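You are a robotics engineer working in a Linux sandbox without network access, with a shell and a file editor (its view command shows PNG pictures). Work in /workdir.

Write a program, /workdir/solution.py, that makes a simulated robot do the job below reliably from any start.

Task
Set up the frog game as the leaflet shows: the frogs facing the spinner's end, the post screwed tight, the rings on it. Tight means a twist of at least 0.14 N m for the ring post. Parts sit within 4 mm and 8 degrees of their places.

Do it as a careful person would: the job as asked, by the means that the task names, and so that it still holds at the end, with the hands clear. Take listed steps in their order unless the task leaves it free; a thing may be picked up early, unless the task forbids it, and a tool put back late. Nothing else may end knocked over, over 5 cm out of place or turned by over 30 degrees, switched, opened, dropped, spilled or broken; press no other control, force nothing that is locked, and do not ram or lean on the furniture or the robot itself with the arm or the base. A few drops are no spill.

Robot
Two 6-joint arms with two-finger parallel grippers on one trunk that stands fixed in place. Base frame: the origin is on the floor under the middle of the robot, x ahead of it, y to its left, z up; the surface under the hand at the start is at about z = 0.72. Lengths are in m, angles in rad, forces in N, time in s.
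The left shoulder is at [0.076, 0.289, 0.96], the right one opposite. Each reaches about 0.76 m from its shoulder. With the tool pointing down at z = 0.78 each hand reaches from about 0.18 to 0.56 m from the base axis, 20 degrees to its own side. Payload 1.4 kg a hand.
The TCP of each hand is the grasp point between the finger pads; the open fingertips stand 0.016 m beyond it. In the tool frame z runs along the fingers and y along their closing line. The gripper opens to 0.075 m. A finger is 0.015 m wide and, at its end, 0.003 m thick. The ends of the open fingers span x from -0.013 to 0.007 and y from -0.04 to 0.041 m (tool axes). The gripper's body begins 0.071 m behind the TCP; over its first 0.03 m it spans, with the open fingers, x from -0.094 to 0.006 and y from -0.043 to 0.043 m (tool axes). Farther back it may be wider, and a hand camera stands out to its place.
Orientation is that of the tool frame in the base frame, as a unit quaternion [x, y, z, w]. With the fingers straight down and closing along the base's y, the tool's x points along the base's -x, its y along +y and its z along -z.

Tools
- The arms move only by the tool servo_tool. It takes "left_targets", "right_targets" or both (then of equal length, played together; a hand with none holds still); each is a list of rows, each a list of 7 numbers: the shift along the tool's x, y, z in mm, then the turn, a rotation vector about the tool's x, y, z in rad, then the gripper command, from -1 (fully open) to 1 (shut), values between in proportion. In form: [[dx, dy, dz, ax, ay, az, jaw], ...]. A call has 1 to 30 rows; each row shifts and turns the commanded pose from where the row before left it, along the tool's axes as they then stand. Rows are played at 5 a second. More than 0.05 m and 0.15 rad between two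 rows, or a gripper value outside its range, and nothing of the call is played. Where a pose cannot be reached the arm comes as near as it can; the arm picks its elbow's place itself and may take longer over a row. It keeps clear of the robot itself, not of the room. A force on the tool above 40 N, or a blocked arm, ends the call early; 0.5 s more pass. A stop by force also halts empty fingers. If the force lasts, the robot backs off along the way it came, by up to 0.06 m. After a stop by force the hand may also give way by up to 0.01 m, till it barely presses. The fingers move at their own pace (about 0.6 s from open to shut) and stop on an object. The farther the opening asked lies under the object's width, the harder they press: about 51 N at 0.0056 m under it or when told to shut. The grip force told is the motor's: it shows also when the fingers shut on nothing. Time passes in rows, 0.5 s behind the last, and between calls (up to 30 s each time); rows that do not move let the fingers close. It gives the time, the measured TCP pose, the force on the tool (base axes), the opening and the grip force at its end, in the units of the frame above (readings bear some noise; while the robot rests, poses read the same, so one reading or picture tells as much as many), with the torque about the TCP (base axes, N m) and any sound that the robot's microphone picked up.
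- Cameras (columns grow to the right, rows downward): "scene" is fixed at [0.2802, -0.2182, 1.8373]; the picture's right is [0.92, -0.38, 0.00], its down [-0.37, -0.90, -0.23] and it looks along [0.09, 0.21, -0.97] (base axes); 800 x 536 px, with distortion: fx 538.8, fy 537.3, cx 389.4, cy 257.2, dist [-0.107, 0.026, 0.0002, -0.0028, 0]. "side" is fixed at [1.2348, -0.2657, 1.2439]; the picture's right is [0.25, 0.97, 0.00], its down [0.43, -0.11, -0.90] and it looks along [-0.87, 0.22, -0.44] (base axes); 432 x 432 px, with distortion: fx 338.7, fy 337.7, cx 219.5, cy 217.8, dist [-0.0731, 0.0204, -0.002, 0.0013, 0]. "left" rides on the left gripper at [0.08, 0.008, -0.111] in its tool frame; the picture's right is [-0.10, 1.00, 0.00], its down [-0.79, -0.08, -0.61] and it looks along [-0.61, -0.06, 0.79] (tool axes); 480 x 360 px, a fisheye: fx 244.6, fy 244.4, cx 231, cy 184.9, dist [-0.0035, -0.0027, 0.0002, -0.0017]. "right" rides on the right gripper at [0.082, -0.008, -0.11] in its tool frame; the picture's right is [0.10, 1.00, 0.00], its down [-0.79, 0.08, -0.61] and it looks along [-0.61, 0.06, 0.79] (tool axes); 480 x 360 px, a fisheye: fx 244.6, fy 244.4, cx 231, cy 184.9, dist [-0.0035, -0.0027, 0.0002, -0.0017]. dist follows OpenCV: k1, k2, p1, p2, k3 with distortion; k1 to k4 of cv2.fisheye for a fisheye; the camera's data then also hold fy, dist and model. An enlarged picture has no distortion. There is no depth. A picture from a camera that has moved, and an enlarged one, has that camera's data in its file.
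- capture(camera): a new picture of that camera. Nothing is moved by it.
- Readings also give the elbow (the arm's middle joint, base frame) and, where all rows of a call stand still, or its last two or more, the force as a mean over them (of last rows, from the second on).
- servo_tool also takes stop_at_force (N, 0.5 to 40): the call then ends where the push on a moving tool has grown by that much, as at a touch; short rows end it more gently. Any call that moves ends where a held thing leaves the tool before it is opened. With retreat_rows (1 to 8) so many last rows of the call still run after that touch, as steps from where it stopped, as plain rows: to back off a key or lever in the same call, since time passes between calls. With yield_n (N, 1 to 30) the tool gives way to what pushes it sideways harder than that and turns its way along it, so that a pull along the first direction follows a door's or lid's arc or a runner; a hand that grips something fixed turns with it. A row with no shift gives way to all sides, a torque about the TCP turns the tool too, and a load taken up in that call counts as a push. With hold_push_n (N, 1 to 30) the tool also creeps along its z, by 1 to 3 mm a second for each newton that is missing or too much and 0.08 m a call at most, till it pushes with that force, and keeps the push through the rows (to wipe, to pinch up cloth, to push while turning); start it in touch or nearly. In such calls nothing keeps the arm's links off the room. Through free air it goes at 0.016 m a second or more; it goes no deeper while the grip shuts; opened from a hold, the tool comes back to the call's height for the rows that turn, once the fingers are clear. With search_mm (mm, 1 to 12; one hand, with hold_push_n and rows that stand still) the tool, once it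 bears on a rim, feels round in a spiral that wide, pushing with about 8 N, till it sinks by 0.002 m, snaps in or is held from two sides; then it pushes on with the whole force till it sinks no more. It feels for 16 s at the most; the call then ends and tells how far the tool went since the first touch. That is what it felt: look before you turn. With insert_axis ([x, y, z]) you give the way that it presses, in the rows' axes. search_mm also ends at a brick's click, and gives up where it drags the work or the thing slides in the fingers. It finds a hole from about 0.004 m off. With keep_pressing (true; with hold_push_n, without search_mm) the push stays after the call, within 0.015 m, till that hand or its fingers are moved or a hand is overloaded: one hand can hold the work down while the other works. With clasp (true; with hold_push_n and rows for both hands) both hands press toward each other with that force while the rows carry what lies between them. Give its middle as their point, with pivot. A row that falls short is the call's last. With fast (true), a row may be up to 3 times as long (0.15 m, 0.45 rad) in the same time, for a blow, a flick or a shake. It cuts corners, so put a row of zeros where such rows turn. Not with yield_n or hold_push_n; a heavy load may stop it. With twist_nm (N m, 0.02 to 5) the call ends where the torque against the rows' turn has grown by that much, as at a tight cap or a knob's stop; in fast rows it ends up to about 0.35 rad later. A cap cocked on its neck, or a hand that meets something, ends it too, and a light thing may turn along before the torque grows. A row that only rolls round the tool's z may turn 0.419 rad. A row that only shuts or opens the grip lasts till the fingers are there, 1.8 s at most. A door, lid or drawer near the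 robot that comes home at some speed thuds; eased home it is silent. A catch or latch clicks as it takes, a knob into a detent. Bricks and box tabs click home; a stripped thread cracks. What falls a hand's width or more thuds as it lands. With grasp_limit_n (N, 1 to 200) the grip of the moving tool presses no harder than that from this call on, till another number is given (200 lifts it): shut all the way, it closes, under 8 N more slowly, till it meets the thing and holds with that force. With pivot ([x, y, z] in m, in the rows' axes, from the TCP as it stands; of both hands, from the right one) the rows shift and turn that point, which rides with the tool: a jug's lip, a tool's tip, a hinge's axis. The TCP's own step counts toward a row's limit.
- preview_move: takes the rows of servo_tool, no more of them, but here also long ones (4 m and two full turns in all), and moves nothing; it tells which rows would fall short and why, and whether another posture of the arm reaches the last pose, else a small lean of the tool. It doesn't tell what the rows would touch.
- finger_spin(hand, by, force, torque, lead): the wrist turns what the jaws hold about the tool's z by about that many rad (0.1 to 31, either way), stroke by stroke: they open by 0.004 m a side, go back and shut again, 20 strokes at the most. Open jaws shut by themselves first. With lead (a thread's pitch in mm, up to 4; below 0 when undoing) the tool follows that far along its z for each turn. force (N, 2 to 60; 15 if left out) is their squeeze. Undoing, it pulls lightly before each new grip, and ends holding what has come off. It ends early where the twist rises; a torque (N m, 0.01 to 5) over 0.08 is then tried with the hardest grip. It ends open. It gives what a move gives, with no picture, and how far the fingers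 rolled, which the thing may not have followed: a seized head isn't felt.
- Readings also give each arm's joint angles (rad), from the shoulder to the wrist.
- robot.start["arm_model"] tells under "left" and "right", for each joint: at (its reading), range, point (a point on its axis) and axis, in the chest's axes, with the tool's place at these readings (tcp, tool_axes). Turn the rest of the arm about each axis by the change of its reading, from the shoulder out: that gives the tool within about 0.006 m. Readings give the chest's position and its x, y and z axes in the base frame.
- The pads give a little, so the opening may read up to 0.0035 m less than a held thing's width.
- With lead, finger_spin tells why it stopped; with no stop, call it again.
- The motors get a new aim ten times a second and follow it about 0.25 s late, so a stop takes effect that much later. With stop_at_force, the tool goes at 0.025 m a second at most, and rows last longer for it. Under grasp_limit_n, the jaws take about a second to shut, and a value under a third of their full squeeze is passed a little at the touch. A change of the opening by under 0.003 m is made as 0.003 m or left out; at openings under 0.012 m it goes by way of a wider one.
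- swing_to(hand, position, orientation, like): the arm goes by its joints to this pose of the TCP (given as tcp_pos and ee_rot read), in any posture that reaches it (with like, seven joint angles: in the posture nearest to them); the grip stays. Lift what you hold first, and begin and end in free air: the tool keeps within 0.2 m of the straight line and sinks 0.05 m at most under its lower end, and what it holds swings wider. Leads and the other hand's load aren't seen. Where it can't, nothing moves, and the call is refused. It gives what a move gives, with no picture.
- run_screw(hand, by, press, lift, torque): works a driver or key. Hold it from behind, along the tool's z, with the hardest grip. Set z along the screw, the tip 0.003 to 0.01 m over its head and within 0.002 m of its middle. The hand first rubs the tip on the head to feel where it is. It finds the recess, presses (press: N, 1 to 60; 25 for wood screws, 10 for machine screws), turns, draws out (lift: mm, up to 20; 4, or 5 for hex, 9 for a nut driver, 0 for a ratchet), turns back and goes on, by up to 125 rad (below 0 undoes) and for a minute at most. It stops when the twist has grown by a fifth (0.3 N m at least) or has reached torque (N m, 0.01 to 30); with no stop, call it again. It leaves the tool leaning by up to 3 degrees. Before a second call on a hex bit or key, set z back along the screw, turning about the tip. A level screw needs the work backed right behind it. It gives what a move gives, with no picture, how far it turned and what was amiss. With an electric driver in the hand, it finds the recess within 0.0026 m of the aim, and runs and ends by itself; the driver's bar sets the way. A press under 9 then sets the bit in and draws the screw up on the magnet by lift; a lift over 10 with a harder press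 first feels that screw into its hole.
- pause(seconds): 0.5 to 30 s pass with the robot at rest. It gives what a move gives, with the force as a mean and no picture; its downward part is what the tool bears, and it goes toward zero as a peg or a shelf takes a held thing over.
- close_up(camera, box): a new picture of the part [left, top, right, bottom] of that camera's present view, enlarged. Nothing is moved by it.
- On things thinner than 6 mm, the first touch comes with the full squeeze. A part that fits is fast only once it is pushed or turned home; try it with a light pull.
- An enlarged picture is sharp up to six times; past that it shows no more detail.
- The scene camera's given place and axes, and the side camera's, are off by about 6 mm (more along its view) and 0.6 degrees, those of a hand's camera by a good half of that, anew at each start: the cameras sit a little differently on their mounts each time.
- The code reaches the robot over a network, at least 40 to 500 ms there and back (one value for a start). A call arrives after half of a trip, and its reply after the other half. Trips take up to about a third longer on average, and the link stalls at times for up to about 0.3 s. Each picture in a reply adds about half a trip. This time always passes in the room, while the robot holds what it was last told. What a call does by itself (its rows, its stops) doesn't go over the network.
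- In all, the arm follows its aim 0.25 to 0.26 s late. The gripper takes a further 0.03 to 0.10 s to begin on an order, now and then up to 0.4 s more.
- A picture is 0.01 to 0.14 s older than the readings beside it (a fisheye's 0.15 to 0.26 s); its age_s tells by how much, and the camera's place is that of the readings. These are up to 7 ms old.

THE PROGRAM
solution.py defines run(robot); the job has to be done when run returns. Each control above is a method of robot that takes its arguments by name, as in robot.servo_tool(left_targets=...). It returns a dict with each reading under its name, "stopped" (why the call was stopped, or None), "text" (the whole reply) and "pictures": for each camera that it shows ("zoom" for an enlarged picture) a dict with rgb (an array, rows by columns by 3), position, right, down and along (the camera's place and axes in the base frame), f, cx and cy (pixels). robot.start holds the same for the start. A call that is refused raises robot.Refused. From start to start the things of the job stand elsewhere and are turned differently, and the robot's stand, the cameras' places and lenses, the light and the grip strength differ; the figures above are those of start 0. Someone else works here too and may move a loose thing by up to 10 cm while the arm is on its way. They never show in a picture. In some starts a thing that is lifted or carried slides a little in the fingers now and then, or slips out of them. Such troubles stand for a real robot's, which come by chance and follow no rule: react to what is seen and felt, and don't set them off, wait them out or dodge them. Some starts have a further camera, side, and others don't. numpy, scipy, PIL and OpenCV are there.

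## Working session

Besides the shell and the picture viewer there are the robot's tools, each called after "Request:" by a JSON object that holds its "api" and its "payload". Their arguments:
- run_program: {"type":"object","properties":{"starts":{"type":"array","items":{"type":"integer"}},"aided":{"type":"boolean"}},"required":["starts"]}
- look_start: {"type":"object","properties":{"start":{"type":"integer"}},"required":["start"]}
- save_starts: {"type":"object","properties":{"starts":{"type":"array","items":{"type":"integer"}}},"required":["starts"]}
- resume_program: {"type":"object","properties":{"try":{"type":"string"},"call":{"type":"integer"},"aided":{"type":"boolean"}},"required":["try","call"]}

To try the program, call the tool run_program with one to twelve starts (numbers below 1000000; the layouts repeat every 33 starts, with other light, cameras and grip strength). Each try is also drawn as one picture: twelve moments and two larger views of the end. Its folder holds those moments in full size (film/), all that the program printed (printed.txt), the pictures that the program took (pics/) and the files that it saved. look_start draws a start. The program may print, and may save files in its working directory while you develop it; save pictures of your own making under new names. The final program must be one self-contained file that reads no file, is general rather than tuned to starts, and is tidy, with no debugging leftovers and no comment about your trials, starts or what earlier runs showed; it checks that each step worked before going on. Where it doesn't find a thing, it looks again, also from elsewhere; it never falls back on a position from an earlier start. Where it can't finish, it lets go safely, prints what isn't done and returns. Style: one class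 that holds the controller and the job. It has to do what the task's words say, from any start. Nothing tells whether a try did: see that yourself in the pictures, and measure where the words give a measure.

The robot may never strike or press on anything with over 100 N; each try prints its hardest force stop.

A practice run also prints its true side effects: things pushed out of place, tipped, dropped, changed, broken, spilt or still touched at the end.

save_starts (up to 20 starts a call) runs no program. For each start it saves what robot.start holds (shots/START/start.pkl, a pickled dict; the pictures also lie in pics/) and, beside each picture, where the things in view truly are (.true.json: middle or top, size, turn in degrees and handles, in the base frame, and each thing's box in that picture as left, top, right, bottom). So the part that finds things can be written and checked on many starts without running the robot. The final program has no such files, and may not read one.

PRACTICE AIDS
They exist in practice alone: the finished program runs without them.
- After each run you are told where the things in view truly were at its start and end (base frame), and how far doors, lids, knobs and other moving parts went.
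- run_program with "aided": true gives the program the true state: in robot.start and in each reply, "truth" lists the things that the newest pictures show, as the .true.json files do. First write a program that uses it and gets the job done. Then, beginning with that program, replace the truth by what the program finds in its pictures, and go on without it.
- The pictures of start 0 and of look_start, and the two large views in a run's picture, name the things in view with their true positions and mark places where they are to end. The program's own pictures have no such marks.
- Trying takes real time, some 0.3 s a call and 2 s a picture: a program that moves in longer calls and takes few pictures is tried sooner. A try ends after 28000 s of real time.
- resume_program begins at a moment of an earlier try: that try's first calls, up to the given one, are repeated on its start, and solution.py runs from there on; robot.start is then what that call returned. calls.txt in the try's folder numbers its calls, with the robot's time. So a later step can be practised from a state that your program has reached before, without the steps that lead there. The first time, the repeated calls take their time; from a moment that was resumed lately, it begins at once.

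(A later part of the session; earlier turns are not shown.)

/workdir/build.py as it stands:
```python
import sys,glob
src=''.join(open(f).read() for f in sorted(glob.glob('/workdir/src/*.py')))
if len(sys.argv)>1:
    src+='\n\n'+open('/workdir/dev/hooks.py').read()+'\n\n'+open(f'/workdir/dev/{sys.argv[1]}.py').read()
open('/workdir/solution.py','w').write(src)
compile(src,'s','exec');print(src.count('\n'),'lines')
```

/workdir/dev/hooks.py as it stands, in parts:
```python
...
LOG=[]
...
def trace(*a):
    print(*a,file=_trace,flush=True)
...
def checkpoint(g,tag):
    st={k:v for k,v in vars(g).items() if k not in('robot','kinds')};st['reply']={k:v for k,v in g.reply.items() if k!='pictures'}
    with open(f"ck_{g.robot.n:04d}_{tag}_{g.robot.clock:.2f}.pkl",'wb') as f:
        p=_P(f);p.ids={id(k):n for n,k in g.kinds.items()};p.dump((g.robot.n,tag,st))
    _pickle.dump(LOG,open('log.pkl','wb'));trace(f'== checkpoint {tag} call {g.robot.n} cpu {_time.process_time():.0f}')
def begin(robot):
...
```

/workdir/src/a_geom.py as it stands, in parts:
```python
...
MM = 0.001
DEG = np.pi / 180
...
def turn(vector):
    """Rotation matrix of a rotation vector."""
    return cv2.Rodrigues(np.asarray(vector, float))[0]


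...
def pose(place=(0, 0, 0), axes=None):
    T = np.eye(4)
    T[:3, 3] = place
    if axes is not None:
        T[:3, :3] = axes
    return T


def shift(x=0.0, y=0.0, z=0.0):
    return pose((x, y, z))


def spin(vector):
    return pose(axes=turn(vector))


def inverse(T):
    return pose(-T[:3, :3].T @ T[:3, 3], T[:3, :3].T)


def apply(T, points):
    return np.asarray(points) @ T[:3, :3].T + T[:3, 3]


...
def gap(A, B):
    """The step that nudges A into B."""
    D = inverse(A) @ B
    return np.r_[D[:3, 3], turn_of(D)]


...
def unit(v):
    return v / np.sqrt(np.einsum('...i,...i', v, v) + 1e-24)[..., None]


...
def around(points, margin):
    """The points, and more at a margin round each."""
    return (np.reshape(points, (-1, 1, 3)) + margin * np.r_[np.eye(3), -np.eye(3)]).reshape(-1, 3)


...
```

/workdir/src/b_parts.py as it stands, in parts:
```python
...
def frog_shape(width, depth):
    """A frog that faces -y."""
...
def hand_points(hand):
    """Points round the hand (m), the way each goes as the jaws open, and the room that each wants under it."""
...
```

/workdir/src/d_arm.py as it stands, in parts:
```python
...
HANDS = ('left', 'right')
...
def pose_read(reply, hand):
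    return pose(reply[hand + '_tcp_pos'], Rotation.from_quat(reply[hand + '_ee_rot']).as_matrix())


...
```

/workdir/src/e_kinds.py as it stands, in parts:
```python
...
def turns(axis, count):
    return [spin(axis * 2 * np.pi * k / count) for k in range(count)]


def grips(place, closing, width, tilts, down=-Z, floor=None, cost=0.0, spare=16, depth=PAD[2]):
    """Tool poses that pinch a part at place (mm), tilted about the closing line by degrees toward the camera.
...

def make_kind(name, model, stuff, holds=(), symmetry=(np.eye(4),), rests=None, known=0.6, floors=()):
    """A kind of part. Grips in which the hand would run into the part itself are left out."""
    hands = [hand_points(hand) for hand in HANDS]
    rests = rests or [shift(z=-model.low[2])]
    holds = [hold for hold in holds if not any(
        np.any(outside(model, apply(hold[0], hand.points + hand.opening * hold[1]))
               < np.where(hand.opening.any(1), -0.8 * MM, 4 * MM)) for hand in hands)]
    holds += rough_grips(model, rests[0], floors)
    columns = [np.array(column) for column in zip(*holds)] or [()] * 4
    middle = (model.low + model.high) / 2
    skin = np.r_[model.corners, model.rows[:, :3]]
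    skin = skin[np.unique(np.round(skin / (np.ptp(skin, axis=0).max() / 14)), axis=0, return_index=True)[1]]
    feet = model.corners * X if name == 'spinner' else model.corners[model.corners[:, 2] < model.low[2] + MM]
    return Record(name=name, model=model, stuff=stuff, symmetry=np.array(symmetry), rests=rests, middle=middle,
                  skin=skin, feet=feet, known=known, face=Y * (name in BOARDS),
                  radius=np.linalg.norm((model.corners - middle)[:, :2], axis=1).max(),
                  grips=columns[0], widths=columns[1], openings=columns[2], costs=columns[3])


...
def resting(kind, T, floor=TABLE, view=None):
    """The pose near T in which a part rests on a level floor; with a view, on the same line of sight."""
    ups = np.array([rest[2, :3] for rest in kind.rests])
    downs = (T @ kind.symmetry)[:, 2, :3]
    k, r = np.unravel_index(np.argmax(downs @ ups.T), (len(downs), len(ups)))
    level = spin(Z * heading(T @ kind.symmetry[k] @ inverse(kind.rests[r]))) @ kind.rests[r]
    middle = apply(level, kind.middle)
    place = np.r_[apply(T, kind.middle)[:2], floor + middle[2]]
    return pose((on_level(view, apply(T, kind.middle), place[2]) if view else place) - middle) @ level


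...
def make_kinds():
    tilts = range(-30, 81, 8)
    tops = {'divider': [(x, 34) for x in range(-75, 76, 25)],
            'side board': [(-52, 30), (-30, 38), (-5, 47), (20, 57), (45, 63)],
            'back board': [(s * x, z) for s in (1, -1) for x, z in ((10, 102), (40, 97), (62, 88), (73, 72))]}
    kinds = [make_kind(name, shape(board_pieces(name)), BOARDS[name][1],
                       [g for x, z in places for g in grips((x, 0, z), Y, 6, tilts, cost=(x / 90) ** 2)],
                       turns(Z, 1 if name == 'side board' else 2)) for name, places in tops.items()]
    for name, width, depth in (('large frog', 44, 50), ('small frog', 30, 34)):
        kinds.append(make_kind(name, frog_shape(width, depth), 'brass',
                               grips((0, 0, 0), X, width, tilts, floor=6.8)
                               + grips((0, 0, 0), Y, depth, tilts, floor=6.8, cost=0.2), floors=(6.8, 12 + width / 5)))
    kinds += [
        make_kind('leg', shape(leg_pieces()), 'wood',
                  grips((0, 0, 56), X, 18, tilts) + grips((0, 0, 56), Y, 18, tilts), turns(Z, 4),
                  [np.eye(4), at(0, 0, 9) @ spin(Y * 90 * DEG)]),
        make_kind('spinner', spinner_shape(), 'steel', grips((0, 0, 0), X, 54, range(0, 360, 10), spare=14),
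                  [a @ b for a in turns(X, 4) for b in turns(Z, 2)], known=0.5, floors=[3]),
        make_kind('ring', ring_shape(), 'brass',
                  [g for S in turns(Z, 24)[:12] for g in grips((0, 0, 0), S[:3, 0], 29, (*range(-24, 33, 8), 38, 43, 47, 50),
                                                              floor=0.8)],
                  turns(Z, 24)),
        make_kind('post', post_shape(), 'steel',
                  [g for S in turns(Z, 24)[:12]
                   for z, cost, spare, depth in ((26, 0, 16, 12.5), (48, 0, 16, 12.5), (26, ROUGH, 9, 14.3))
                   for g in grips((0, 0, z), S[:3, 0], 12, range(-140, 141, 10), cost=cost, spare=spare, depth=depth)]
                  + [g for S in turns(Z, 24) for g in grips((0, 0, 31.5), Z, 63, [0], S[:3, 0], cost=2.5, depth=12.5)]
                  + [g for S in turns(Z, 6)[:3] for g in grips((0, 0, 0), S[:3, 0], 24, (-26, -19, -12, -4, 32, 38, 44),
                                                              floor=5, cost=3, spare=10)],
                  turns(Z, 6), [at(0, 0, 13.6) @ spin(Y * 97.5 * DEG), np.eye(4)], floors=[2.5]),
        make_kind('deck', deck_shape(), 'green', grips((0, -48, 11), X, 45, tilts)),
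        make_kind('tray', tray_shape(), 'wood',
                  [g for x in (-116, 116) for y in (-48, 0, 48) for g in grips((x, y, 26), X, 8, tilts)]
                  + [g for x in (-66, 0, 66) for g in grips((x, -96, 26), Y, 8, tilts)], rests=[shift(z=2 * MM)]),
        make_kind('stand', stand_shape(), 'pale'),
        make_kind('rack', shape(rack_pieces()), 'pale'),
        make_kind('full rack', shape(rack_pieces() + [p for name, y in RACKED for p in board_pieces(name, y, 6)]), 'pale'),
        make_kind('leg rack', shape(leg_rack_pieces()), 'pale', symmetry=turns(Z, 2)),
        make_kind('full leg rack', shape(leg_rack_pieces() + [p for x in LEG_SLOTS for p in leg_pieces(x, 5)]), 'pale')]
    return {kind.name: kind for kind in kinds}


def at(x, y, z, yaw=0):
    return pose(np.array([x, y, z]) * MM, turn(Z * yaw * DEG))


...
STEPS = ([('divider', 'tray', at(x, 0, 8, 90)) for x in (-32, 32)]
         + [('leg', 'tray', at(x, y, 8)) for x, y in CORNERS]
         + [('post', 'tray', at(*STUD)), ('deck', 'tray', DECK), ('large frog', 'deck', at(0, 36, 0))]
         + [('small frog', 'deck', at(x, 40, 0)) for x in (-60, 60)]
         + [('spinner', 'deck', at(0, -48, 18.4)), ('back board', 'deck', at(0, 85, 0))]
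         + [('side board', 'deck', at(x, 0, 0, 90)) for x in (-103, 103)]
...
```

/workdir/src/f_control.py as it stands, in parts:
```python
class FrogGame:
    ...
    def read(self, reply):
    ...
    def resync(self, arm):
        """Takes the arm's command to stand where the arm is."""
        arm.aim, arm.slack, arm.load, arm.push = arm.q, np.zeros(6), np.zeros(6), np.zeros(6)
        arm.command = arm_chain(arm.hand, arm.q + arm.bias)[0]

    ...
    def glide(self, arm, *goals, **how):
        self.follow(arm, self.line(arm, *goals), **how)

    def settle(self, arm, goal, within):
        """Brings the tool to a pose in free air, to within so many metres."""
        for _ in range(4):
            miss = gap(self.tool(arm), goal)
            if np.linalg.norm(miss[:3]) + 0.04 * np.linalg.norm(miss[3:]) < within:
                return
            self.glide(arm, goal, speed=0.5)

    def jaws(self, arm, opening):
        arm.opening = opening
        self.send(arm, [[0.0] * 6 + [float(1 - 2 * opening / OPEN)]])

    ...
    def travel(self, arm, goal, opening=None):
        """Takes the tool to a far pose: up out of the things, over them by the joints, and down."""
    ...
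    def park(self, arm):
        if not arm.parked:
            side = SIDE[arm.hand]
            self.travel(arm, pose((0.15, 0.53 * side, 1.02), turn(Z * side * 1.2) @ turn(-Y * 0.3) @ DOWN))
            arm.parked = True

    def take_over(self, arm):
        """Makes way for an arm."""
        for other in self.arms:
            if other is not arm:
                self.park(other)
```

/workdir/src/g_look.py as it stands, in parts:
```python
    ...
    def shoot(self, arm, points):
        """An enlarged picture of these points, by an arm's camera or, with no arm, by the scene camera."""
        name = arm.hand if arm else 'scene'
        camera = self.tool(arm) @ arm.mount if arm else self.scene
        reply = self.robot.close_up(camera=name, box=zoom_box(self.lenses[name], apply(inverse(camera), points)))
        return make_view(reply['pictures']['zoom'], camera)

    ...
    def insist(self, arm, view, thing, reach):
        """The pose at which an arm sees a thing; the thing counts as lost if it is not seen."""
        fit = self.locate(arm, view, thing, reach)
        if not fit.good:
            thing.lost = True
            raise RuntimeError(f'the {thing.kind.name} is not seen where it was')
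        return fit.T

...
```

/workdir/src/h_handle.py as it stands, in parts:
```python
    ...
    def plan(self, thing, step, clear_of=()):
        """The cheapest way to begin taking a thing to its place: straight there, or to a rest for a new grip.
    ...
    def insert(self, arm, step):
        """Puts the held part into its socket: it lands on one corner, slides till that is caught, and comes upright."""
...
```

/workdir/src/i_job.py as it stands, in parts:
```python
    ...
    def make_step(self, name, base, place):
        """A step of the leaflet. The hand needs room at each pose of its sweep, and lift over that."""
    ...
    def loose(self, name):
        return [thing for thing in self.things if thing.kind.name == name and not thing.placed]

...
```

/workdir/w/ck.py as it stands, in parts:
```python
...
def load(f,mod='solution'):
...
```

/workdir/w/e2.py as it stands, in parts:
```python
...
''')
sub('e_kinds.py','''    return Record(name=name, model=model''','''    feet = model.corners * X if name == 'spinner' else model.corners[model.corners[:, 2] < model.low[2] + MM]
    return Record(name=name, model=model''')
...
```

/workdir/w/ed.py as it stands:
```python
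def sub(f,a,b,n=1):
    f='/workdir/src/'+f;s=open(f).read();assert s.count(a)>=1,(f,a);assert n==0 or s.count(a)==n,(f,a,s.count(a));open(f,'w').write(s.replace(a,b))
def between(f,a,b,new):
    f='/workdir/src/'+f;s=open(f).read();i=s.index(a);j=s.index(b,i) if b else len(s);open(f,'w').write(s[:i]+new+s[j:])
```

```bash
cd /workdir; python3 - <<'E'
import pickle
L=pickle.load(open('runs/041_start3/log.pkl','rb'))
for n in (375,411):print(n,[l for l in [e for e in L if e['n']==n][0]['reply']['text'].split('\n') if 'reach' in l])
L=pickle.load(open('runs/040_start3/log.pkl','rb'))
for n in (193,):print(n,[l for l in [e for e in L if e['n']==n][0]['reply']['text'].split('\n') if 'reach' in l])
L=pickle.load(open('runs/039_start2/log.pkl','rb'))
for n in (516,):print(n,[l for l in [e for e in L if e['n']==n][0]['reply']['text'].split('\n') if 'reach' in l])
E
grep -ln "swing_to" dev/*.py runs/*/solution.py | head; sed -n 150,280p src/c_vision.py
```

```text
375 ["right hand out of reach, approached as far as the arm can: row 3 (row 3: the arm would meet the robot's body; short by 0.013 m and 0.087 rad)"]
411 ['right hand out of reach, approached as far as the arm can: row 1 (row 1: joint 4 at its end (1 is at the shoulder); short by 0.026 m and 0.052 rad)']
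193 ["right hand out of reach, approached as far as the arm can: row 25 (row 25: the arm would meet the robot's body; short by 0.002 m and 0.052 rad)"]
516 ["right hand out of reach, approached as far as the arm can: row 14 (row 14: the arm can't take that pose from this posture; short by 0.019 m and 0.052 rad)"]
runs/003_start0/solution.py
            miss = np.sum(pull * miss, 1) / (pull.sum(1) + 1e-9)
            J = np.c_[edge_slopes(view, back @ T, edges.points, edges.normal), edges.kind]
            step = np.linalg.solve(scale * (J.T * weight) @ J + held,
                                   scale * J.T @ (weight * miss) + held @ np.r_[gap(T, prior), -swell])
            T, swell = nudge(T, step[:6]), swell + step[6]
        result = Record(T=T, support=float(edges.weight @ np.minimum(pull.max(1) / 0.45, 1)), count=len(miss),
                        share=edges.share)
    return result


def edge_map(view, scale, stuff, sector):
    """Strength of the edges that face one of 16 ways and have the material behind them, in a shrunk picture."""
    if (scale, stuff, sector) in view.cache:
        return view.cache[scale, stuff, sector]
    if scale not in view.cache:
        lab = cv2.resize(view.lab, None, fx=1 / scale, fy=1 / scale, interpolation=cv2.INTER_AREA)
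        gx, gy = cv2.Sobel(lab, cv2.CV_32F, 1, 0) / 8, cv2.Sobel(lab, cv2.CV_32F, 0, 1) / 8
        view.cache[scale] = lab, np.sum(gx * gx, 2), np.sum(gx * gy, 2), np.sum(gy * gy, 2)
    lab, xx, xy, yy = view.cache[scale]
    if (scale, stuff) not in view.cache:
        view.cache[scale, stuff] = likeness(lab, STUFFS[stuff]).astype(np.float32)
    c, s = float(np.cos(sector * np.pi / 8)), float(np.sin(sector * np.pi / 8))
    square = np.maximum(c * c * xx + 2 * c * s * xy + s * s * yy, 0)
    size = np.sqrt(square)
    inside, outside = [cv2.warpAffine(view.cache[scale, stuff], np.float32([[1, 0, d * c], [0, 1, d * s]]),
                                      lab.shape[1::-1]) for d in (1.5, -1.5)]
    worth = size / (size + 3) * (square / (xx + yy + 0.3)) ** 3 * (0.05 + 0.95 * inside) * (1 - 0.4 * outside)
    view.cache[scale, stuff, sector] = cv2.GaussianBlur(worth, (0, 0), 0.7)
    return view.cache[scale, stuff, sector]


def slide(view, model, T, reach, scale, screens=(), most=200):
    """Slides the model's edges over the picture by up to reach pixels; gives the best score and that pose."""
    edges = seen_edges(view, model, T, screens)
    if len(edges.uv) < 8:
        return 0.0, T
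    r = int(np.ceil(reach / scale))
    votes = np.zeros((2 * r + 1, 2 * r + 1), np.float32)
    chosen = np.unique(np.linspace(0, len(edges.uv) - 1, most).astype(int))
    sectors = np.round(np.arctan2(edges.normal[:, 1], edges.normal[:, 0]) * 8 / np.pi).astype(int) % 16
    cells = np.round((edges.uv + 0.5) / scale - 0.5).astype(int)
    weights = edges.weight[chosen] / edges.weight[chosen].mean()
    for weight, (stuff, sector, u, v) in zip(weights.tolist(), np.c_[edges.stuff, sectors, cells][chosen].tolist()):
        worth = edge_map(view, scale, stuff, sector)
        part = worth[max(v - r, 0):v + r + 1, max(u - r, 0):u + r + 1]
        top, left = max(r - v, 0), max(r - u, 0)
        votes[top:top + part.shape[0], left:left + part.shape[1]] += weight * part
    v, u = np.unravel_index(np.argmax(votes), votes.shape)
    depth = apply(inverse(view.camera) @ T, edges.points.mean(0))[2]
    return float(votes[v, u]) / (len(chosen) + 15), pose(view.camera[:3, :2] @ [u - r, v - r] * scale * depth / view.f) @ T


def pixel_size(view, point):
    return max(apply(inverse(view.camera), point)[2], 0.05) / view.f


def framed(view, points, margin):
    """Which points lie in the picture, at least margin (m) from its border."""
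    points = apply(inverse(view.camera), points)
    uv = project(view, points)
    return np.minimum(uv, view.size - uv).min(-1) * np.maximum(points[..., 2], 0) / view.f > margin


def on_level(view, point, height):
    """Where the camera's ray through a point meets a height."""
    eye = view.camera[:3, 3]
    return eye + (point - eye) * (height - eye[2]) / min(point[2] - eye[2], -1e-3)


def turned(T, angles, about=(0, 0, 0)):
    """T turned by each of the angles (degrees) about the upright through one of its points."""
    point = apply(T, about)
    return [pose(point) @ spin(Z * angle * DEG) @ pose(-point) @ T for angle in angles]


def in_frame(trust, T):
    """An information matrix in base axes, restated in the axes of T."""
    axes = np.kron(np.eye(2), T[:3, :3])
    return axes.T @ trust @ axes


def hunt(view, model, guesses, reach, trust, screens=(), step=0.0, level=True):
    """The best fit of a model within reach (m) of any of the guesses, which lie step degrees apart.

    With level, the model keeps the height of its guess till the last refinement.
    """
    middle, size = (model.low + model.high) / 2, np.linalg.norm(model.high - model.low)
    places = np.array([apply(guess, middle) for guess in guesses])
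    pixel = pixel_size(view, places[0])
    screens = [(other, U) for other, U in screens if passes(
        other, apply(inverse(U), places), apply(inverse(U), view.camera[:3, 3]), reach + size / 2).any()]
    coarse = int(np.clip(round(min(size / pixel, 1.2 * view.size[1]) / 42), 2, 6))
    fine = (coarse + 1) // 2

    def slid(guess, pixels, scale):
        score, T = slide(view, model, guess, pixels, scale, screens)
        at = apply(T, middle)
        return score, pose(on_level(view, at, apply(guess, middle)[2]) - at) @ T if level else T

    tries = sorted((slid(guess, reach / pixel, coarse) for guess in guesses), key=lambda t: -t[0])
    tries = [max((slid(U, 2 * coarse, fine) for U in turned(T, {-step / 3, 0, step / 3}, middle)), key=lambda t: t[0])
             for score, T in tries[:4] if score >= 0.7 * tries[0][0]]
    fits = [refine(view, model, T, T, in_frame(trust, T), screens, [b for b in (6, 4, 2.5, 1.4) if b <= 2 * fine] + [0.8])
            for score, T in tries if score >= 0.75 * max(t[0] for t in tries)]
    return max(fits, key=lambda fit: fit.support * fit.count / (fit.count + 20))


def seeds(view, stuff, radius, screens):
    """Rays (base axes) to the likeliest spots, outside the screens, for a thing of this material and size."""
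    pixel = (view.camera[2, 3] - TABLE) / view.f / max(-view.camera[2, 2], 0.5)
    if stuff == 'steel':
        slopes = [cv2.Sobel(view.lab[..., 0], cv2.CV_32F, k, 1 - k) / 8 for k in (0, 1)]
        grey = cv2.erode(likeness(view.lab, stuff).astype(np.float32) * 2 - 1, np.ones((9, 9), np.uint8))
        worth = grey * ramp(np.hypot(*slopes), 0.8, 2.5) * 2
    else:
        worth = likeness(view.lab, stuff).astype(np.float32) ** 2
    for corners in (apply(inverse(view.camera) @ T, hull) for model, T in screens for hull in model.hulls):
        if corners[:, 2].min() > 0.02:
            hull = cv2.convexHull(np.clip(project(view, corners), -9e3, 9e3).astype(np.int32))
            cv2.fillConvexPoly(worth, hull, 0)
            cv2.polylines(worth, [hull], True, 0, int(6 * MM / pixel) + 1)
    worth = cv2.resize(worth, None, fx=0.25, fy=0.25, interpolation=cv2.INTER_AREA)
    blob, wide = [cv2.GaussianBlur(worth, (0, 0), radius / pixel / k) for k in (8, 2)]
    worth = blob - wide
    size = int(radius / pixel / 4) * 2 + 1
    v, u = np.nonzero((worth == cv2.dilate(worth, np.ones((size, size), np.uint8))) & (worth > 0.08))
    order = np.argsort(-worth[v, u])
    return np.c_[(np.c_[u, v][order] * 4 + 1.5 - view.centre) / view.f, np.ones(len(u))] @ view.camera[:3, :3].T
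```

```bash
cd /workdir; cp -r src old/src_042pre; cat > dev/p14.py <<'E'
def swing(g,arm,T):
    told=list(g.reply[arm.hand+'_joint angles'])
    r=g.read(g.robot.swing_to(hand=arm.hand,position=[float(v) for v in T[:3,3]],orientation=[float(v) for v in Rotation.from_matrix(T[:3,:3]).as_quat()],like=told))
    trace('swing',r['clock'],r['text'].split('chest axes')[1][60:400],'miss',gap(T,pose_read(r,arm.hand))*1e3)
def run(robot):
    g,tag=begin(robot)
    arm=g.arms[1]
    frog=g.loose('large frog')[0];kind=frog.kind
    step=g.make_step(*STEPS[8]);plan=g.plan(frog,step);G=kind.grips[plan.grip];arm=plan.arm
    g.take_over(arm)
    try:
        g.travel(arm,shift(z=0.12)@frog.T@G,0.07)
        trace('before',gap(arm.command,pose_read(g.reply,arm.hand))*1e3,arm.bias,g.reply['clock'])
        g.read(g.robot.servo_tool(right_targets=[[0,0,-10,0.1,0.05,0.1,-0.8]]))
        g.resync(arm);swing(g,arm,arm.command)
        g.glide(arm,shift(z=0.12)@frog.T@G,speed=.5);trace('after',gap(arm.command,pose_read(g.reply,arm.hand))*1e3,arm.bias)
        g.resync(arm);swing(g,arm,arm.command)
        g.park(arm);trace('parked',gap(arm.command,pose_read(g.reply,arm.hand))*1e3,arm.bias)
    except Exception as e:trace(_tb.format_exc())
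    g.travel(arm,shift(z=0.06)@frog.T@G,0.07);trace('back',arm.bias)
    def look():
        frog.T=g.insist(arm,g.shoot(arm,around(apply(frog.T,kind.model.corners),0.02)),frog,0.014)
    look()
    trace('grip',G, frog.T@G)
    for z,y in ((50,-6),(42,-6),(34,-6),(34,4),(26,0),(20,0),(14,0),(14,10),(14,-12)):
        tool=frog.T@at(0,y,z-6.8)@G
        g.glide(arm,tool,speed=.4);g.settle(arm,tool,1.5*MM)
        g.jaws(arm,0);w=arm.width;g.jaws(arm,.062)
        g.note('probe',z=z,y=y,w=w/MM)
    g.glide(arm,shift(z=0.06)@frog.T@G,speed=.4);look()
    checkpoint(g,8)
    _pickle.dump(LOG,open('log.pkl','wb'))
E
python3 build.py p14
```

```text
2347 lines
```

Request:
{"api": "resume_program", "payload": {"try": "041_start3", "call": 328}}

```text
start 3: the program ran to its end; ended at 752 s after 46 calls; force stops 0; side effects: none; picture: runs/042_start3/film.png
truly, at the start (base frame, m): green game deck middle [0.452, 0.384, 0.76], turned -99.0 degrees; blue lane divider middle [0.487, -0.08, 0.748], turned 4.0 degrees; red side board middle [0.492, -0.155, 0.763], turned 4.0 degrees; blue lane divider middle [0.489, -0.117, 0.748], turned 4.0 degrees; red side board middle [0.495, -0.193, 0.763], turned 4.0 degrees; yellow back board middle [0.498, -0.231, 0.783], turned 4.0 degrees; game leg middle [0.266, 0.443, 0.77], turned -98.0 degrees; game leg middle [0.259, 0.392, 0.77], turned -98.0 degrees; game leg middle [0.252, 0.34, 0.77], turned -98.0 degrees; game leg middle [0.244, 0.289, 0.77], turned -98.0 degrees; large brass frog middle [0.477, -0.378, 0.749], turned -111.0 degrees; small brass frog middle [0.216, -0.114, 0.742], turned 173.0 degrees; small brass frog middle [0.306, -0.124, 0.742], turned 2.0 degrees; paddle spinner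 middle [0.373, -0.371, 0.73], turned -75.0 degrees; brass throwing ring middle [0.207, 0.018, 0.724], turned -178.0 degrees; brass throwing ring middle [0.43, -0.289, 0.724], turned 41.0 degrees
truly, at the end (base frame, m): green game deck middle [0.404, 0.101, 0.823], turned -90.0 degrees; blue lane divider middle [0.404, 0.068, 0.752], turned 0.0 degrees; red side board middle [0.493, -0.156, 0.763], turned 4.0 degrees; blue lane divider middle [0.405, 0.132, 0.752], turned 0.0 degrees; red side board middle [0.495, -0.194, 0.763], turned 4.0 degrees; yellow back board middle [0.498, -0.232, 0.783], turned 4.0 degrees; game leg middle [0.487, -0.003, 0.775], turned 180.0 degrees; game leg middle [0.321, -0.003, 0.775], turned -90.0 degrees; game leg middle [0.322, 0.203, 0.775], turned 180.0 degrees; game leg middle [0.488, 0.203, 0.775], turned 0.0 degrees; large brass frog middle [0.477, -0.378, 0.749], turned -112.0 degrees; small brass frog middle [0.216, -0.114, 0.742], turned 173.0 degrees; small brass frog middle [0.306, -0.124, 0.742], turned 2.0 degrees; paddle spinner middle [0.373, -0.371, 0.73], turned -75.0 degrees; brass throwing ring middle [0.207, 0.018, 0.724], turned -178.0 degrees; brass throwing ring middle [0.43, -0.289, 0.724], turned 41.0 degrees
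```

```bash
cd /workdir; cat runs/042*/trace.txt | cut -c1-250
```

```text
resumed /workdir/runs/041_start3/ck_0328_8_684.70.pkl
before [ 0.8  -0.15 -2.52  1.77 -2.94  0.13] [-0.    0.01 -0.01  0.    0.    0.  ] 696.1
swing 697.8  miss [-0.81  1.28 -0.74  0.51 -4.92 -1.33]
after [ 0.46  1.    1.17  1.34  5.32 -0.02] [-0.  0. -0. -0.  0.  0.]
swing 700.2  miss [ 0.18 -0.14 -0.81  2.27 -0.74  1.2 ]
parked [ 0.5   0.14  3.04  2.93  7.63 -3.82] [-0.  0. -0.  0.  0. -0.]
back [-0.  0. -0.  0.  0. -0.]
[337 707s] locate large frog sup=0.88 n=359 sh=1.00 off=[ 2.47  0.28  0.34  0.33 -0.99 -0.18]
grip [[ 0.   -1.    0.    0.  ]
 [-0.83  0.    0.56 -0.01]
 [-0.56  0.   -0.83  0.02]
 [ 0.    0.    0.    1.  ]] [[-0.77  0.36  0.52  0.48]
 [ 0.29  0.93 -0.22 -0.38]
 [-0.56 -0.02 -0.83  0.74]
 [ 0.    0.    0.    1.  ]]
[341 713s] probe z=50 y=-6 w=29.1
[345 718s] probe z=42 y=-6 w=32.2
[351 724s] probe z=34 y=-6 w=35.4
[354 728s] probe z=34 y=4 w=35.4
[357 732s] probe z=26 y=0 w=36.8
[360 736s] probe z=20 y=0 w=37.8
[363 739s] probe z=14 y=0 w=38.6
[369 746s] probe z=14 y=10 w=43.2
[372 750s] probe z=14 y=-12 w=38.9
[374 752s] locate large frog sup=0.88 n=358 sh=1.00 off=[-0.1   0.72  0.7   0.17  0.05 -1.15]
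== checkpoint 8 call 374 cpu 8
```

```bash
cd /workdir; sed -n 1,200p src/a_geom.py
```

```text
"""Sets up the frog game with two soft arms, guided by edge models of the parts fitted to camera pictures."""
import functools
import itertools
from types import SimpleNamespace as Record

import cv2
import numpy as np
from scipy.spatial import ConvexHull
from scipy.spatial.transform import Rotation

MM = 0.001
DEG = np.pi / 180
X, Y, Z = np.eye(3)
TABLE = 0.72


# ---------------------------------------------------------------- poses

def turn(vector):
    """Rotation matrix of a rotation vector."""
    return cv2.Rodrigues(np.asarray(vector, float))[0]


def turn_of(matrix):
    return Rotation.from_matrix(matrix[:3, :3]).as_rotvec()


def pose(place=(0, 0, 0), axes=None):
    T = np.eye(4)
    T[:3, 3] = place
    if axes is not None:
        T[:3, :3] = axes
    return T


def shift(x=0.0, y=0.0, z=0.0):
    return pose((x, y, z))


def spin(vector):
    return pose(axes=turn(vector))


def inverse(T):
    return pose(-T[:3, :3].T @ T[:3, 3], T[:3, :3].T)


def apply(T, points):
    return np.asarray(points) @ T[:3, :3].T + T[:3, 3]


def nudge(T, step):
    """T shifted by step[:3] and turned by step[3:], both along its own axes."""
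    return T @ pose(step[:3], turn(step[3:]))


def gap(A, B):
    """The step that nudges A into B."""
    D = inverse(A) @ B
    return np.r_[D[:3, 3], turn_of(D)]


def blend(A, B, share):
    return nudge(A, gap(A, B) * share)


def unit(v):
    return v / np.sqrt(np.einsum('...i,...i', v, v) + 1e-24)[..., None]


def cross(a, b):
    return a[..., [1, 2, 0]] * b[..., [2, 0, 1]] - a[..., [2, 0, 1]] * b[..., [1, 2, 0]]


def wrap(angle, period=2 * np.pi):
    return (angle + period / 2) % period - period / 2


def heading(T):
    return np.arctan2(T[1, 0], T[0, 0])


def upright(T):
    return pose(T[:3, 3], turn(Z * heading(T)))


def wrench(force, point=(0, 0, 0)):
    return np.r_[force, np.cross(point, force)]


def around(points, margin):
    """The points, and more at a margin round each."""
    return (np.reshape(points, (-1, 1, 3)) + margin * np.r_[np.eye(3), -np.eye(3)]).reshape(-1, 3)


# ---------------------------------------------------------------- shapes (built in mm, kept in m)

def edge_rows(points, along, side_a, side_b, radius, stuff):
    """Edge samples: place, tangent, the normals of the two faces that meet there, rounding and material."""
    rows = np.zeros((len(points), 14))
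    rows[:, 0:3], rows[:, 3:6], rows[:, 6:9], rows[:, 9:12] = points, along, side_a, side_b
    rows[:, 12], rows[:, 13] = radius, STUFFS.index(stuff)
    return rows


def spaced(a, b, pitch):
    length = np.linalg.norm(b - a)
    count = max(1, int(round((length - 1.0) / pitch)))
    end = min(0.8 / length, 0.3)
    return a + (end + (1 - 2 * end) * (np.arange(count) + 0.5) / count)[:, None] * (b - a)


def block(corners, stuff, bevel=0.6, pitch=2.0, edges=True):
    """A convex solid with its sharp edges."""
    corners = np.asarray(corners, float)
    hull = ConvexHull(corners)
    planes = hull.equations[np.unique(hull.equations.round(4), axis=0, return_index=True)[1]]
    rows = []
    on = np.abs(corners @ planes[:, :3].T + planes[:, 3]) < 1e-3
    for i, j in itertools.combinations(range(len(planes)) if edges else (), 2):
        ends = corners[on[:, i] & on[:, j]]
        a, b = planes[i, :3], planes[j, :3]
        if len(ends) < 2 or a @ b > 0.9:
            continue
        along = unit(np.cross(a, b))
        ends = ends[np.argsort(ends @ along)]
        rows.append(edge_rows(spaced(ends[0], ends[-1], pitch) - bevel * (a + b) / (1 + a @ b),
                              along, a, b, bevel, stuff))
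    return Record(planes=planes, corners=corners[hull.vertices], rows=rows, stuff=stuff)


def box(x, y, z, stuff, **how):
    return block(list(itertools.product(x, y, z)), stuff, **how)


def circle(middle, radius, count, axis=Z, phase=0.0):
    a = phase + np.arange(count) * 2 * np.pi / count
    first = X if abs(axis[0]) < 0.5 else Y
    out = np.outer(np.cos(a), first) + np.outer(np.sin(a), np.cross(axis, first))
    return np.asarray(middle, float) + radius * out, out


def rim(middle, radius, stuff, axis=Z, slope=0.0, bevel=0.0, pitch=2.0):
    """A round edge between a flat face with normal axis and a wall; a negative radius makes it a hole's."""
    points, out = circle(middle, abs(radius) - np.sign(radius) * bevel,
                         max(10, int(2 * np.pi * abs(radius) / pitch)), axis)
    wall = unit(np.sign(radius) * out + slope * axis)
    rows = [edge_rows(points - bevel * axis, np.cross(axis, out), axis, wall, bevel, stuff)]
    return Record(planes=None, corners=None, rows=rows, stuff=stuff)


def rod(a, b, radius, stuff, pitch=1.5):
    """A cylinder, of which the two flanks are seen."""
    a, b = np.asarray(a, float), np.asarray(b, float)
    axis = unit(b - a)
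    solid = block(np.r_[circle(a, radius, 12, axis)[0], circle(b, radius, 12, axis)[0]], stuff, edges=False)
    solid.rows = [edge_rows(spaced(a, b, pitch), side * axis, 0, 0, radius, stuff) for side in (1, -1)]
    return solid


def shape(pieces, eggs=()):
    """Joins pieces to one model and drops the edges that lie buried or between level faces."""
    solids = [p for p in pieces if p.planes is not None]
    kept = []
    for piece in pieces:
        if not piece.rows:
            continue
        rows = np.concatenate(piece.rows)
        a, b, radius = rows[:, 6:9], rows[:, 9:12], rows[:, 12:13]
        sharp = rows[:, 0:3] + radius * (a + b) / (1 + np.sum(a * b, 1, keepdims=True))
        probes = [sharp + 0.2 * d for d in (a + b, a - b, b - a)]
        keep = np.ones(len(rows), bool)
        for other in solids:
            if other is piece or piece.planes is None:
                continue
            out, on_a, on_b = [(p @ other.planes[:, :3].T + other.planes[:, 3]).max(1) < 0 for p in probes]
            foot = out & (on_a != on_b) & (other.stuff != piece.stuff)
            keep &= foot | ~(out | on_a | on_b)
            wall = np.where(on_a[:, None], b, a)
            rows[foot, 0:3], rows[foot, 12] = sharp[foot], 0
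            rows[foot, 6:9], rows[foot, 9:12] = wall[foot], 0
        kept.append(rows[keep])
    rows = np.concatenate(kept) if kept else np.zeros((0, 14))
    rows[:, [0, 1, 2, 12]] *= MM
    planes = np.concatenate([s.planes for s in solids]) * [1, 1, 1, MM]
    eggs = [(np.asarray(middle) * MM, turn(X * lean * DEG) * np.asarray(radii) * MM, STUFFS.index(stuff))
            for middle, radii, lean, stuff in eggs]
    hulls = [s.corners * MM for s in solids] + [m + np.r_[A.T, -A.T] for m, A, _ in eggs]
    corners = np.concatenate(hulls)
    return Record(rows=rows, planes=planes, eggs=eggs, hulls=hulls, corners=corners, creases=True,
                  starts=np.cumsum([0] + [len(s.planes) for s in solids[:-1]]),
                  low=corners.min(0), high=corners.max(0))


def passes(model, points, eye, margin):
    """Which lines of sight from the eye to the points pass within margin of the model's bounds."""
    rays = eye - points + 1e-9
    a, b = (model.low - margin - points) / rays, (model.high + margin - points) / rays
    return np.maximum(np.minimum(a, b).max(-1), 0) < np.minimum(np.maximum(a, b).min(-1), 1)
```

```bash
cd /workdir; python3 - <<'E'
import numpy as np,sys
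sys.path.insert(0,'.');import solution as S
from scipy.optimize import minimize
np.set_printoptions(precision=2,suppress=True,linewidth=170)
for w,d in ((44,50),(30,34)):
  m=S.frog_shape(w,d)
  def sup(n):
    return max((m.hulls[0]@n).max(),*[c@n+np.linalg.norm(A.T@n) for c,A,_ in m.eggs])
  for cz in (0.75,1,1.25):
    com=np.array([0,0,(19 if w==44 else 13.5)*cz])*1e-3
    res={}
    for v in np.random.RandomState(0).randn(150,3):
        r=minimize(lambda v:(sup(S.unit(v))-com@S.unit(v))*1e3,S.unit(v),method='Nelder-Mead',options=dict(xatol=1e-4,fatol=1e-4,initial_simplex=S.unit(v)+np.r_[np.zeros((1,3)),np.eye(3)*.03]))
        n=S.unit(r.x);k=tuple(np.round(n*10)/10+0);res.setdefault(k,[0,n,r.fun,sup(n)*1e3])[0]+=1
    print(w,cz,[(v[0],v[1],round(v[3],1)) for k,v in res.items() if v[0]>2])
E
```

```text
44 0.75 [(31, array([1.  , 0.  , 0.07]), np.float64(22.8)), (7, array([-0.  ,  0.85,  0.53]), np.float64(31.0)), (13, array([-0.  ,  0.96,  0.28]), np.float64(27.4)), (43, array([-0., -0., -1.]), np.float64(0.0)), (19, array([-1.  , -0.  ,  0.07]), np.float64(22.8)), (19, array([ 0.  , -1.  ,  0.01]), np.float64(25.1)), (3, array([-0.  ,  0.86, -0.5 ]), np.float64(21.6))]
44 1 [(33, array([ 0.98, -0.03,  0.17]), np.float64(24.5)), (26, array([-0.  ,  0.85,  0.53]), np.float64(31.0)), (28, array([-0., -0., -1.]), np.float64(0.0)), (29, array([-0.98, -0.03,  0.17]), np.float64(24.5)), (21, array([ 0.  , -1.  ,  0.01]), np.float64(25.1)), (3, array([ 0.46, -0.82,  0.33]), np.float64(34.7))]
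44 1.25 [(33, array([ 0.98, -0.03,  0.17]), np.float64(24.5)), (32, array([0.  , 0.85, 0.53]), np.float64(31.0)), (25, array([-0., -0., -1.]), np.float64(0.0)), (30, array([-0.98, -0.03,  0.17]), np.float64(24.5)), (19, array([ 0.  , -1.  ,  0.01]), np.float64(25.1))]
30 0.75 [(30, array([ 1., -0.,  0.]), np.float64(15.0)), (6, array([0., 1., 0.]), np.float64(17.0)), (40, array([-0., -0., -1.]), np.float64(0.0)), (15, array([-0.  ,  0.96,  0.28]), np.float64(19.7)), (22, array([-1., -0.,  0.]), np.float64(15.0)), (22, array([ 0., -1.,  0.]), np.float64(17.0)), (3, array([-0.  ,  0.99,  0.12]), np.float64(18.3))]
30 1 [(32, array([ 1.  , -0.  ,  0.07]), np.float64(15.8)), (10, array([-0.  ,  0.85,  0.53]), np.float64(23.2)), (15, array([-0.  ,  0.96,  0.28]), np.float64(19.7)), (26, array([-0., -0., -1.]), np.float64(0.0)), (27, array([-1.  , -0.  ,  0.07]), np.float64(15.8)), (20, array([-0., -1.,  0.]), np.float64(17.0))]
30 1.25 [(36, array([ 0.98, -0.03,  0.17]), np.float64(17.3)), (26, array([0.  , 0.85, 0.53]), np.float64(23.2)), (23, array([-0., -0., -1.]), np.float64(0.0)), (32, array([-0.98, -0.03,  0.17]), np.float64(17.3)), (18, array([ 0., -1.,  0.]), np.float64(17.0)), (3, array([ 0.46, -0.82,  0.33]), np.float64(25.0))]
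```

```bash
cd /workdir; cat w/ed.py; cat > w/e43.py <<'E'
import sys;sys.path.insert(0,'w')
from ed import *
# --- kinds
sub('e_kinds.py',"def make_kind(name, model, stuff, holds=(), symmetry=(np.eye(4),), rests=None, known=0.6, floors=()):\n    \"\"\"A kind of part. Grips in which the hand would run into the part itself are left out.\"\"\"\n    hands = [hand_points(hand) for hand in HANDS]\n    rests = rests or [shift(z=-model.low[2])]\n",
'''def lying(model, vector):
    """The pose of a model that is turned by a vector in degrees and then laid on the level z = 0."""
    R = turn(vector * DEG)
    lows = [middle @ R[2] - np.linalg.norm(R[2] @ axes) for middle, axes, _ in model.eggs]
    return pose(-Z * min([*lows, *model.corners @ R[2]]), R)


def make_kind(name, model, stuff, holds=(), symmetry=(np.eye(4),), rests=(0 * Z,), falls=(), known=0.6, floors=()):
    """A kind of part. It may be set down in its rests; after a fall it may also lie in one of its falls.

    Grips in which the hand would run into the part itself are left out.
    """
    hands = [hand_points(hand) for hand in HANDS]
    rests, falls = [[lying(model, vector) for vector in vectors] for vectors in (rests, falls)]
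''')
sub('e_kinds.py',"skin=skin, feet=feet, known=known,","falls=falls, skin=skin, feet=feet, known=known,")
sub('e_kinds.py',"    ups = np.array([rest[2, :3] for rest in kind.rests])\n","    rests = kind.rests + kind.falls\n    ups = np.array([rest[2, :3] for rest in rests])\n")
sub('e_kinds.py',"inverse(kind.rests[r]))) @ kind.rests[r]","inverse(rests[r]))) @ rests[r]")
between('e_kinds.py',"        kinds.append(make_kind(name, frog_shape(width, depth), 'brass',","    kinds += [\n",
'''        kinds.append(make_kind(name, frog_shape(width, depth), 'brass',
                               grips((0, width / 5, 0), X, width, tilts, floor=6.8, depth=6)
                               + grips((0, 0, 0), Y, depth, tilts, floor=6, cost=1.5),
                               falls=(97 * Y, -97 * Y, 90 * X, -106 * X, -122 * X), floors=(6.8, 12 + width / 5)))
''')
sub('e_kinds.py',"turns(Z, 4),\n                  [np.eye(4), at(0, 0, 9) @ spin(Y * 90 * DEG)]),","turns(Z, 4), (0 * Y, 90 * Y)),")
sub('e_kinds.py',"turns(Z, 6), [at(0, 0, 13.6) @ spin(Y * 97.5 * DEG), np.eye(4)], floors=[2.5]),","turns(Z, 6), (97.5 * Y, 0 * Y), floors=[2.5]),")
sub('e_kinds.py',", rests=[shift(z=2 * MM)]),","),")
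E
python3 - <<'E'
import numpy as np,sys
sys.path.insert(0,'/workdir');import solution as S
K=S.make_kinds()
for n in ('post','leg','tray','spinner','deck'):
    for r in K[n].rests:print(n,r[2].round(4),(S.apply(r,K[n].model.corners)[:,2].min()*1e3).round(2))
E
grep -n "rests" src/*.py | grep -v "^src/e_kinds"
```

```text
def sub(f,a,b,n=1):
    f='/workdir/src/'+f;s=open(f).read();assert s.count(a)>=1,(f,a);assert n==0 or s.count(a)==n,(f,a,s.count(a));open(f,'w').write(s.replace(a,b))
def between(f,a,b,new):
    f='/workdir/src/'+f;s=open(f).read();i=s.index(a);j=s.index(b,i) if b else len(s);open(f,'w').write(s[:i]+new+s[j:])
post [-0.99  0.   -0.13  0.01] -1.73
post [0. 0. 1. 0.] 0.0
leg [0. 0. 1. 0.] 0.0
leg [-1.    0.    0.    0.01] 0.0
tray [0. 0. 1. 0.] 2.0
spinner [0.   0.   1.   0.01] 0.0
deck [0.   0.   1.   0.01] 0.0
src/g_look.py:178:        """The best fit of a kind, in any of its rests and turned any way, about where a ray meets the table."""
src/g_look.py:180:        for rest in kind.rests:
src/h_handle.py:47:            rests, table = self.rate_rests(thing, self.maps([thing], clear_of))
src/h_handle.py:50:            for _ in range(2 if len(rests) else 0):
src/h_handle.py:54:                    best = Record(cost=(picks + via).min(), thing=thing, arm=self.arms[side], grip=grip, rest=rests[way])
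src/h_handle.py:58:    def rate_rests(self, thing, maps):
src/h_handle.py:61:        rests, table = [], []
src/h_handle.py:62:        for rest in kind.rests:
src/h_handle.py:65:            grips = np.flatnonzero(above & (tools[:, 2, 2] < -0.1) & ((kind.costs < ROUGH) | (rest is kind.rests[0])))
src/h_handle.py:71:            rests.append(places)
src/h_handle.py:73:        return np.concatenate(rests), np.concatenate(table, 1)
src/h_handle.py:206:        """Opens the hand round a thing that now rests at T, and rises clear of it."""
```

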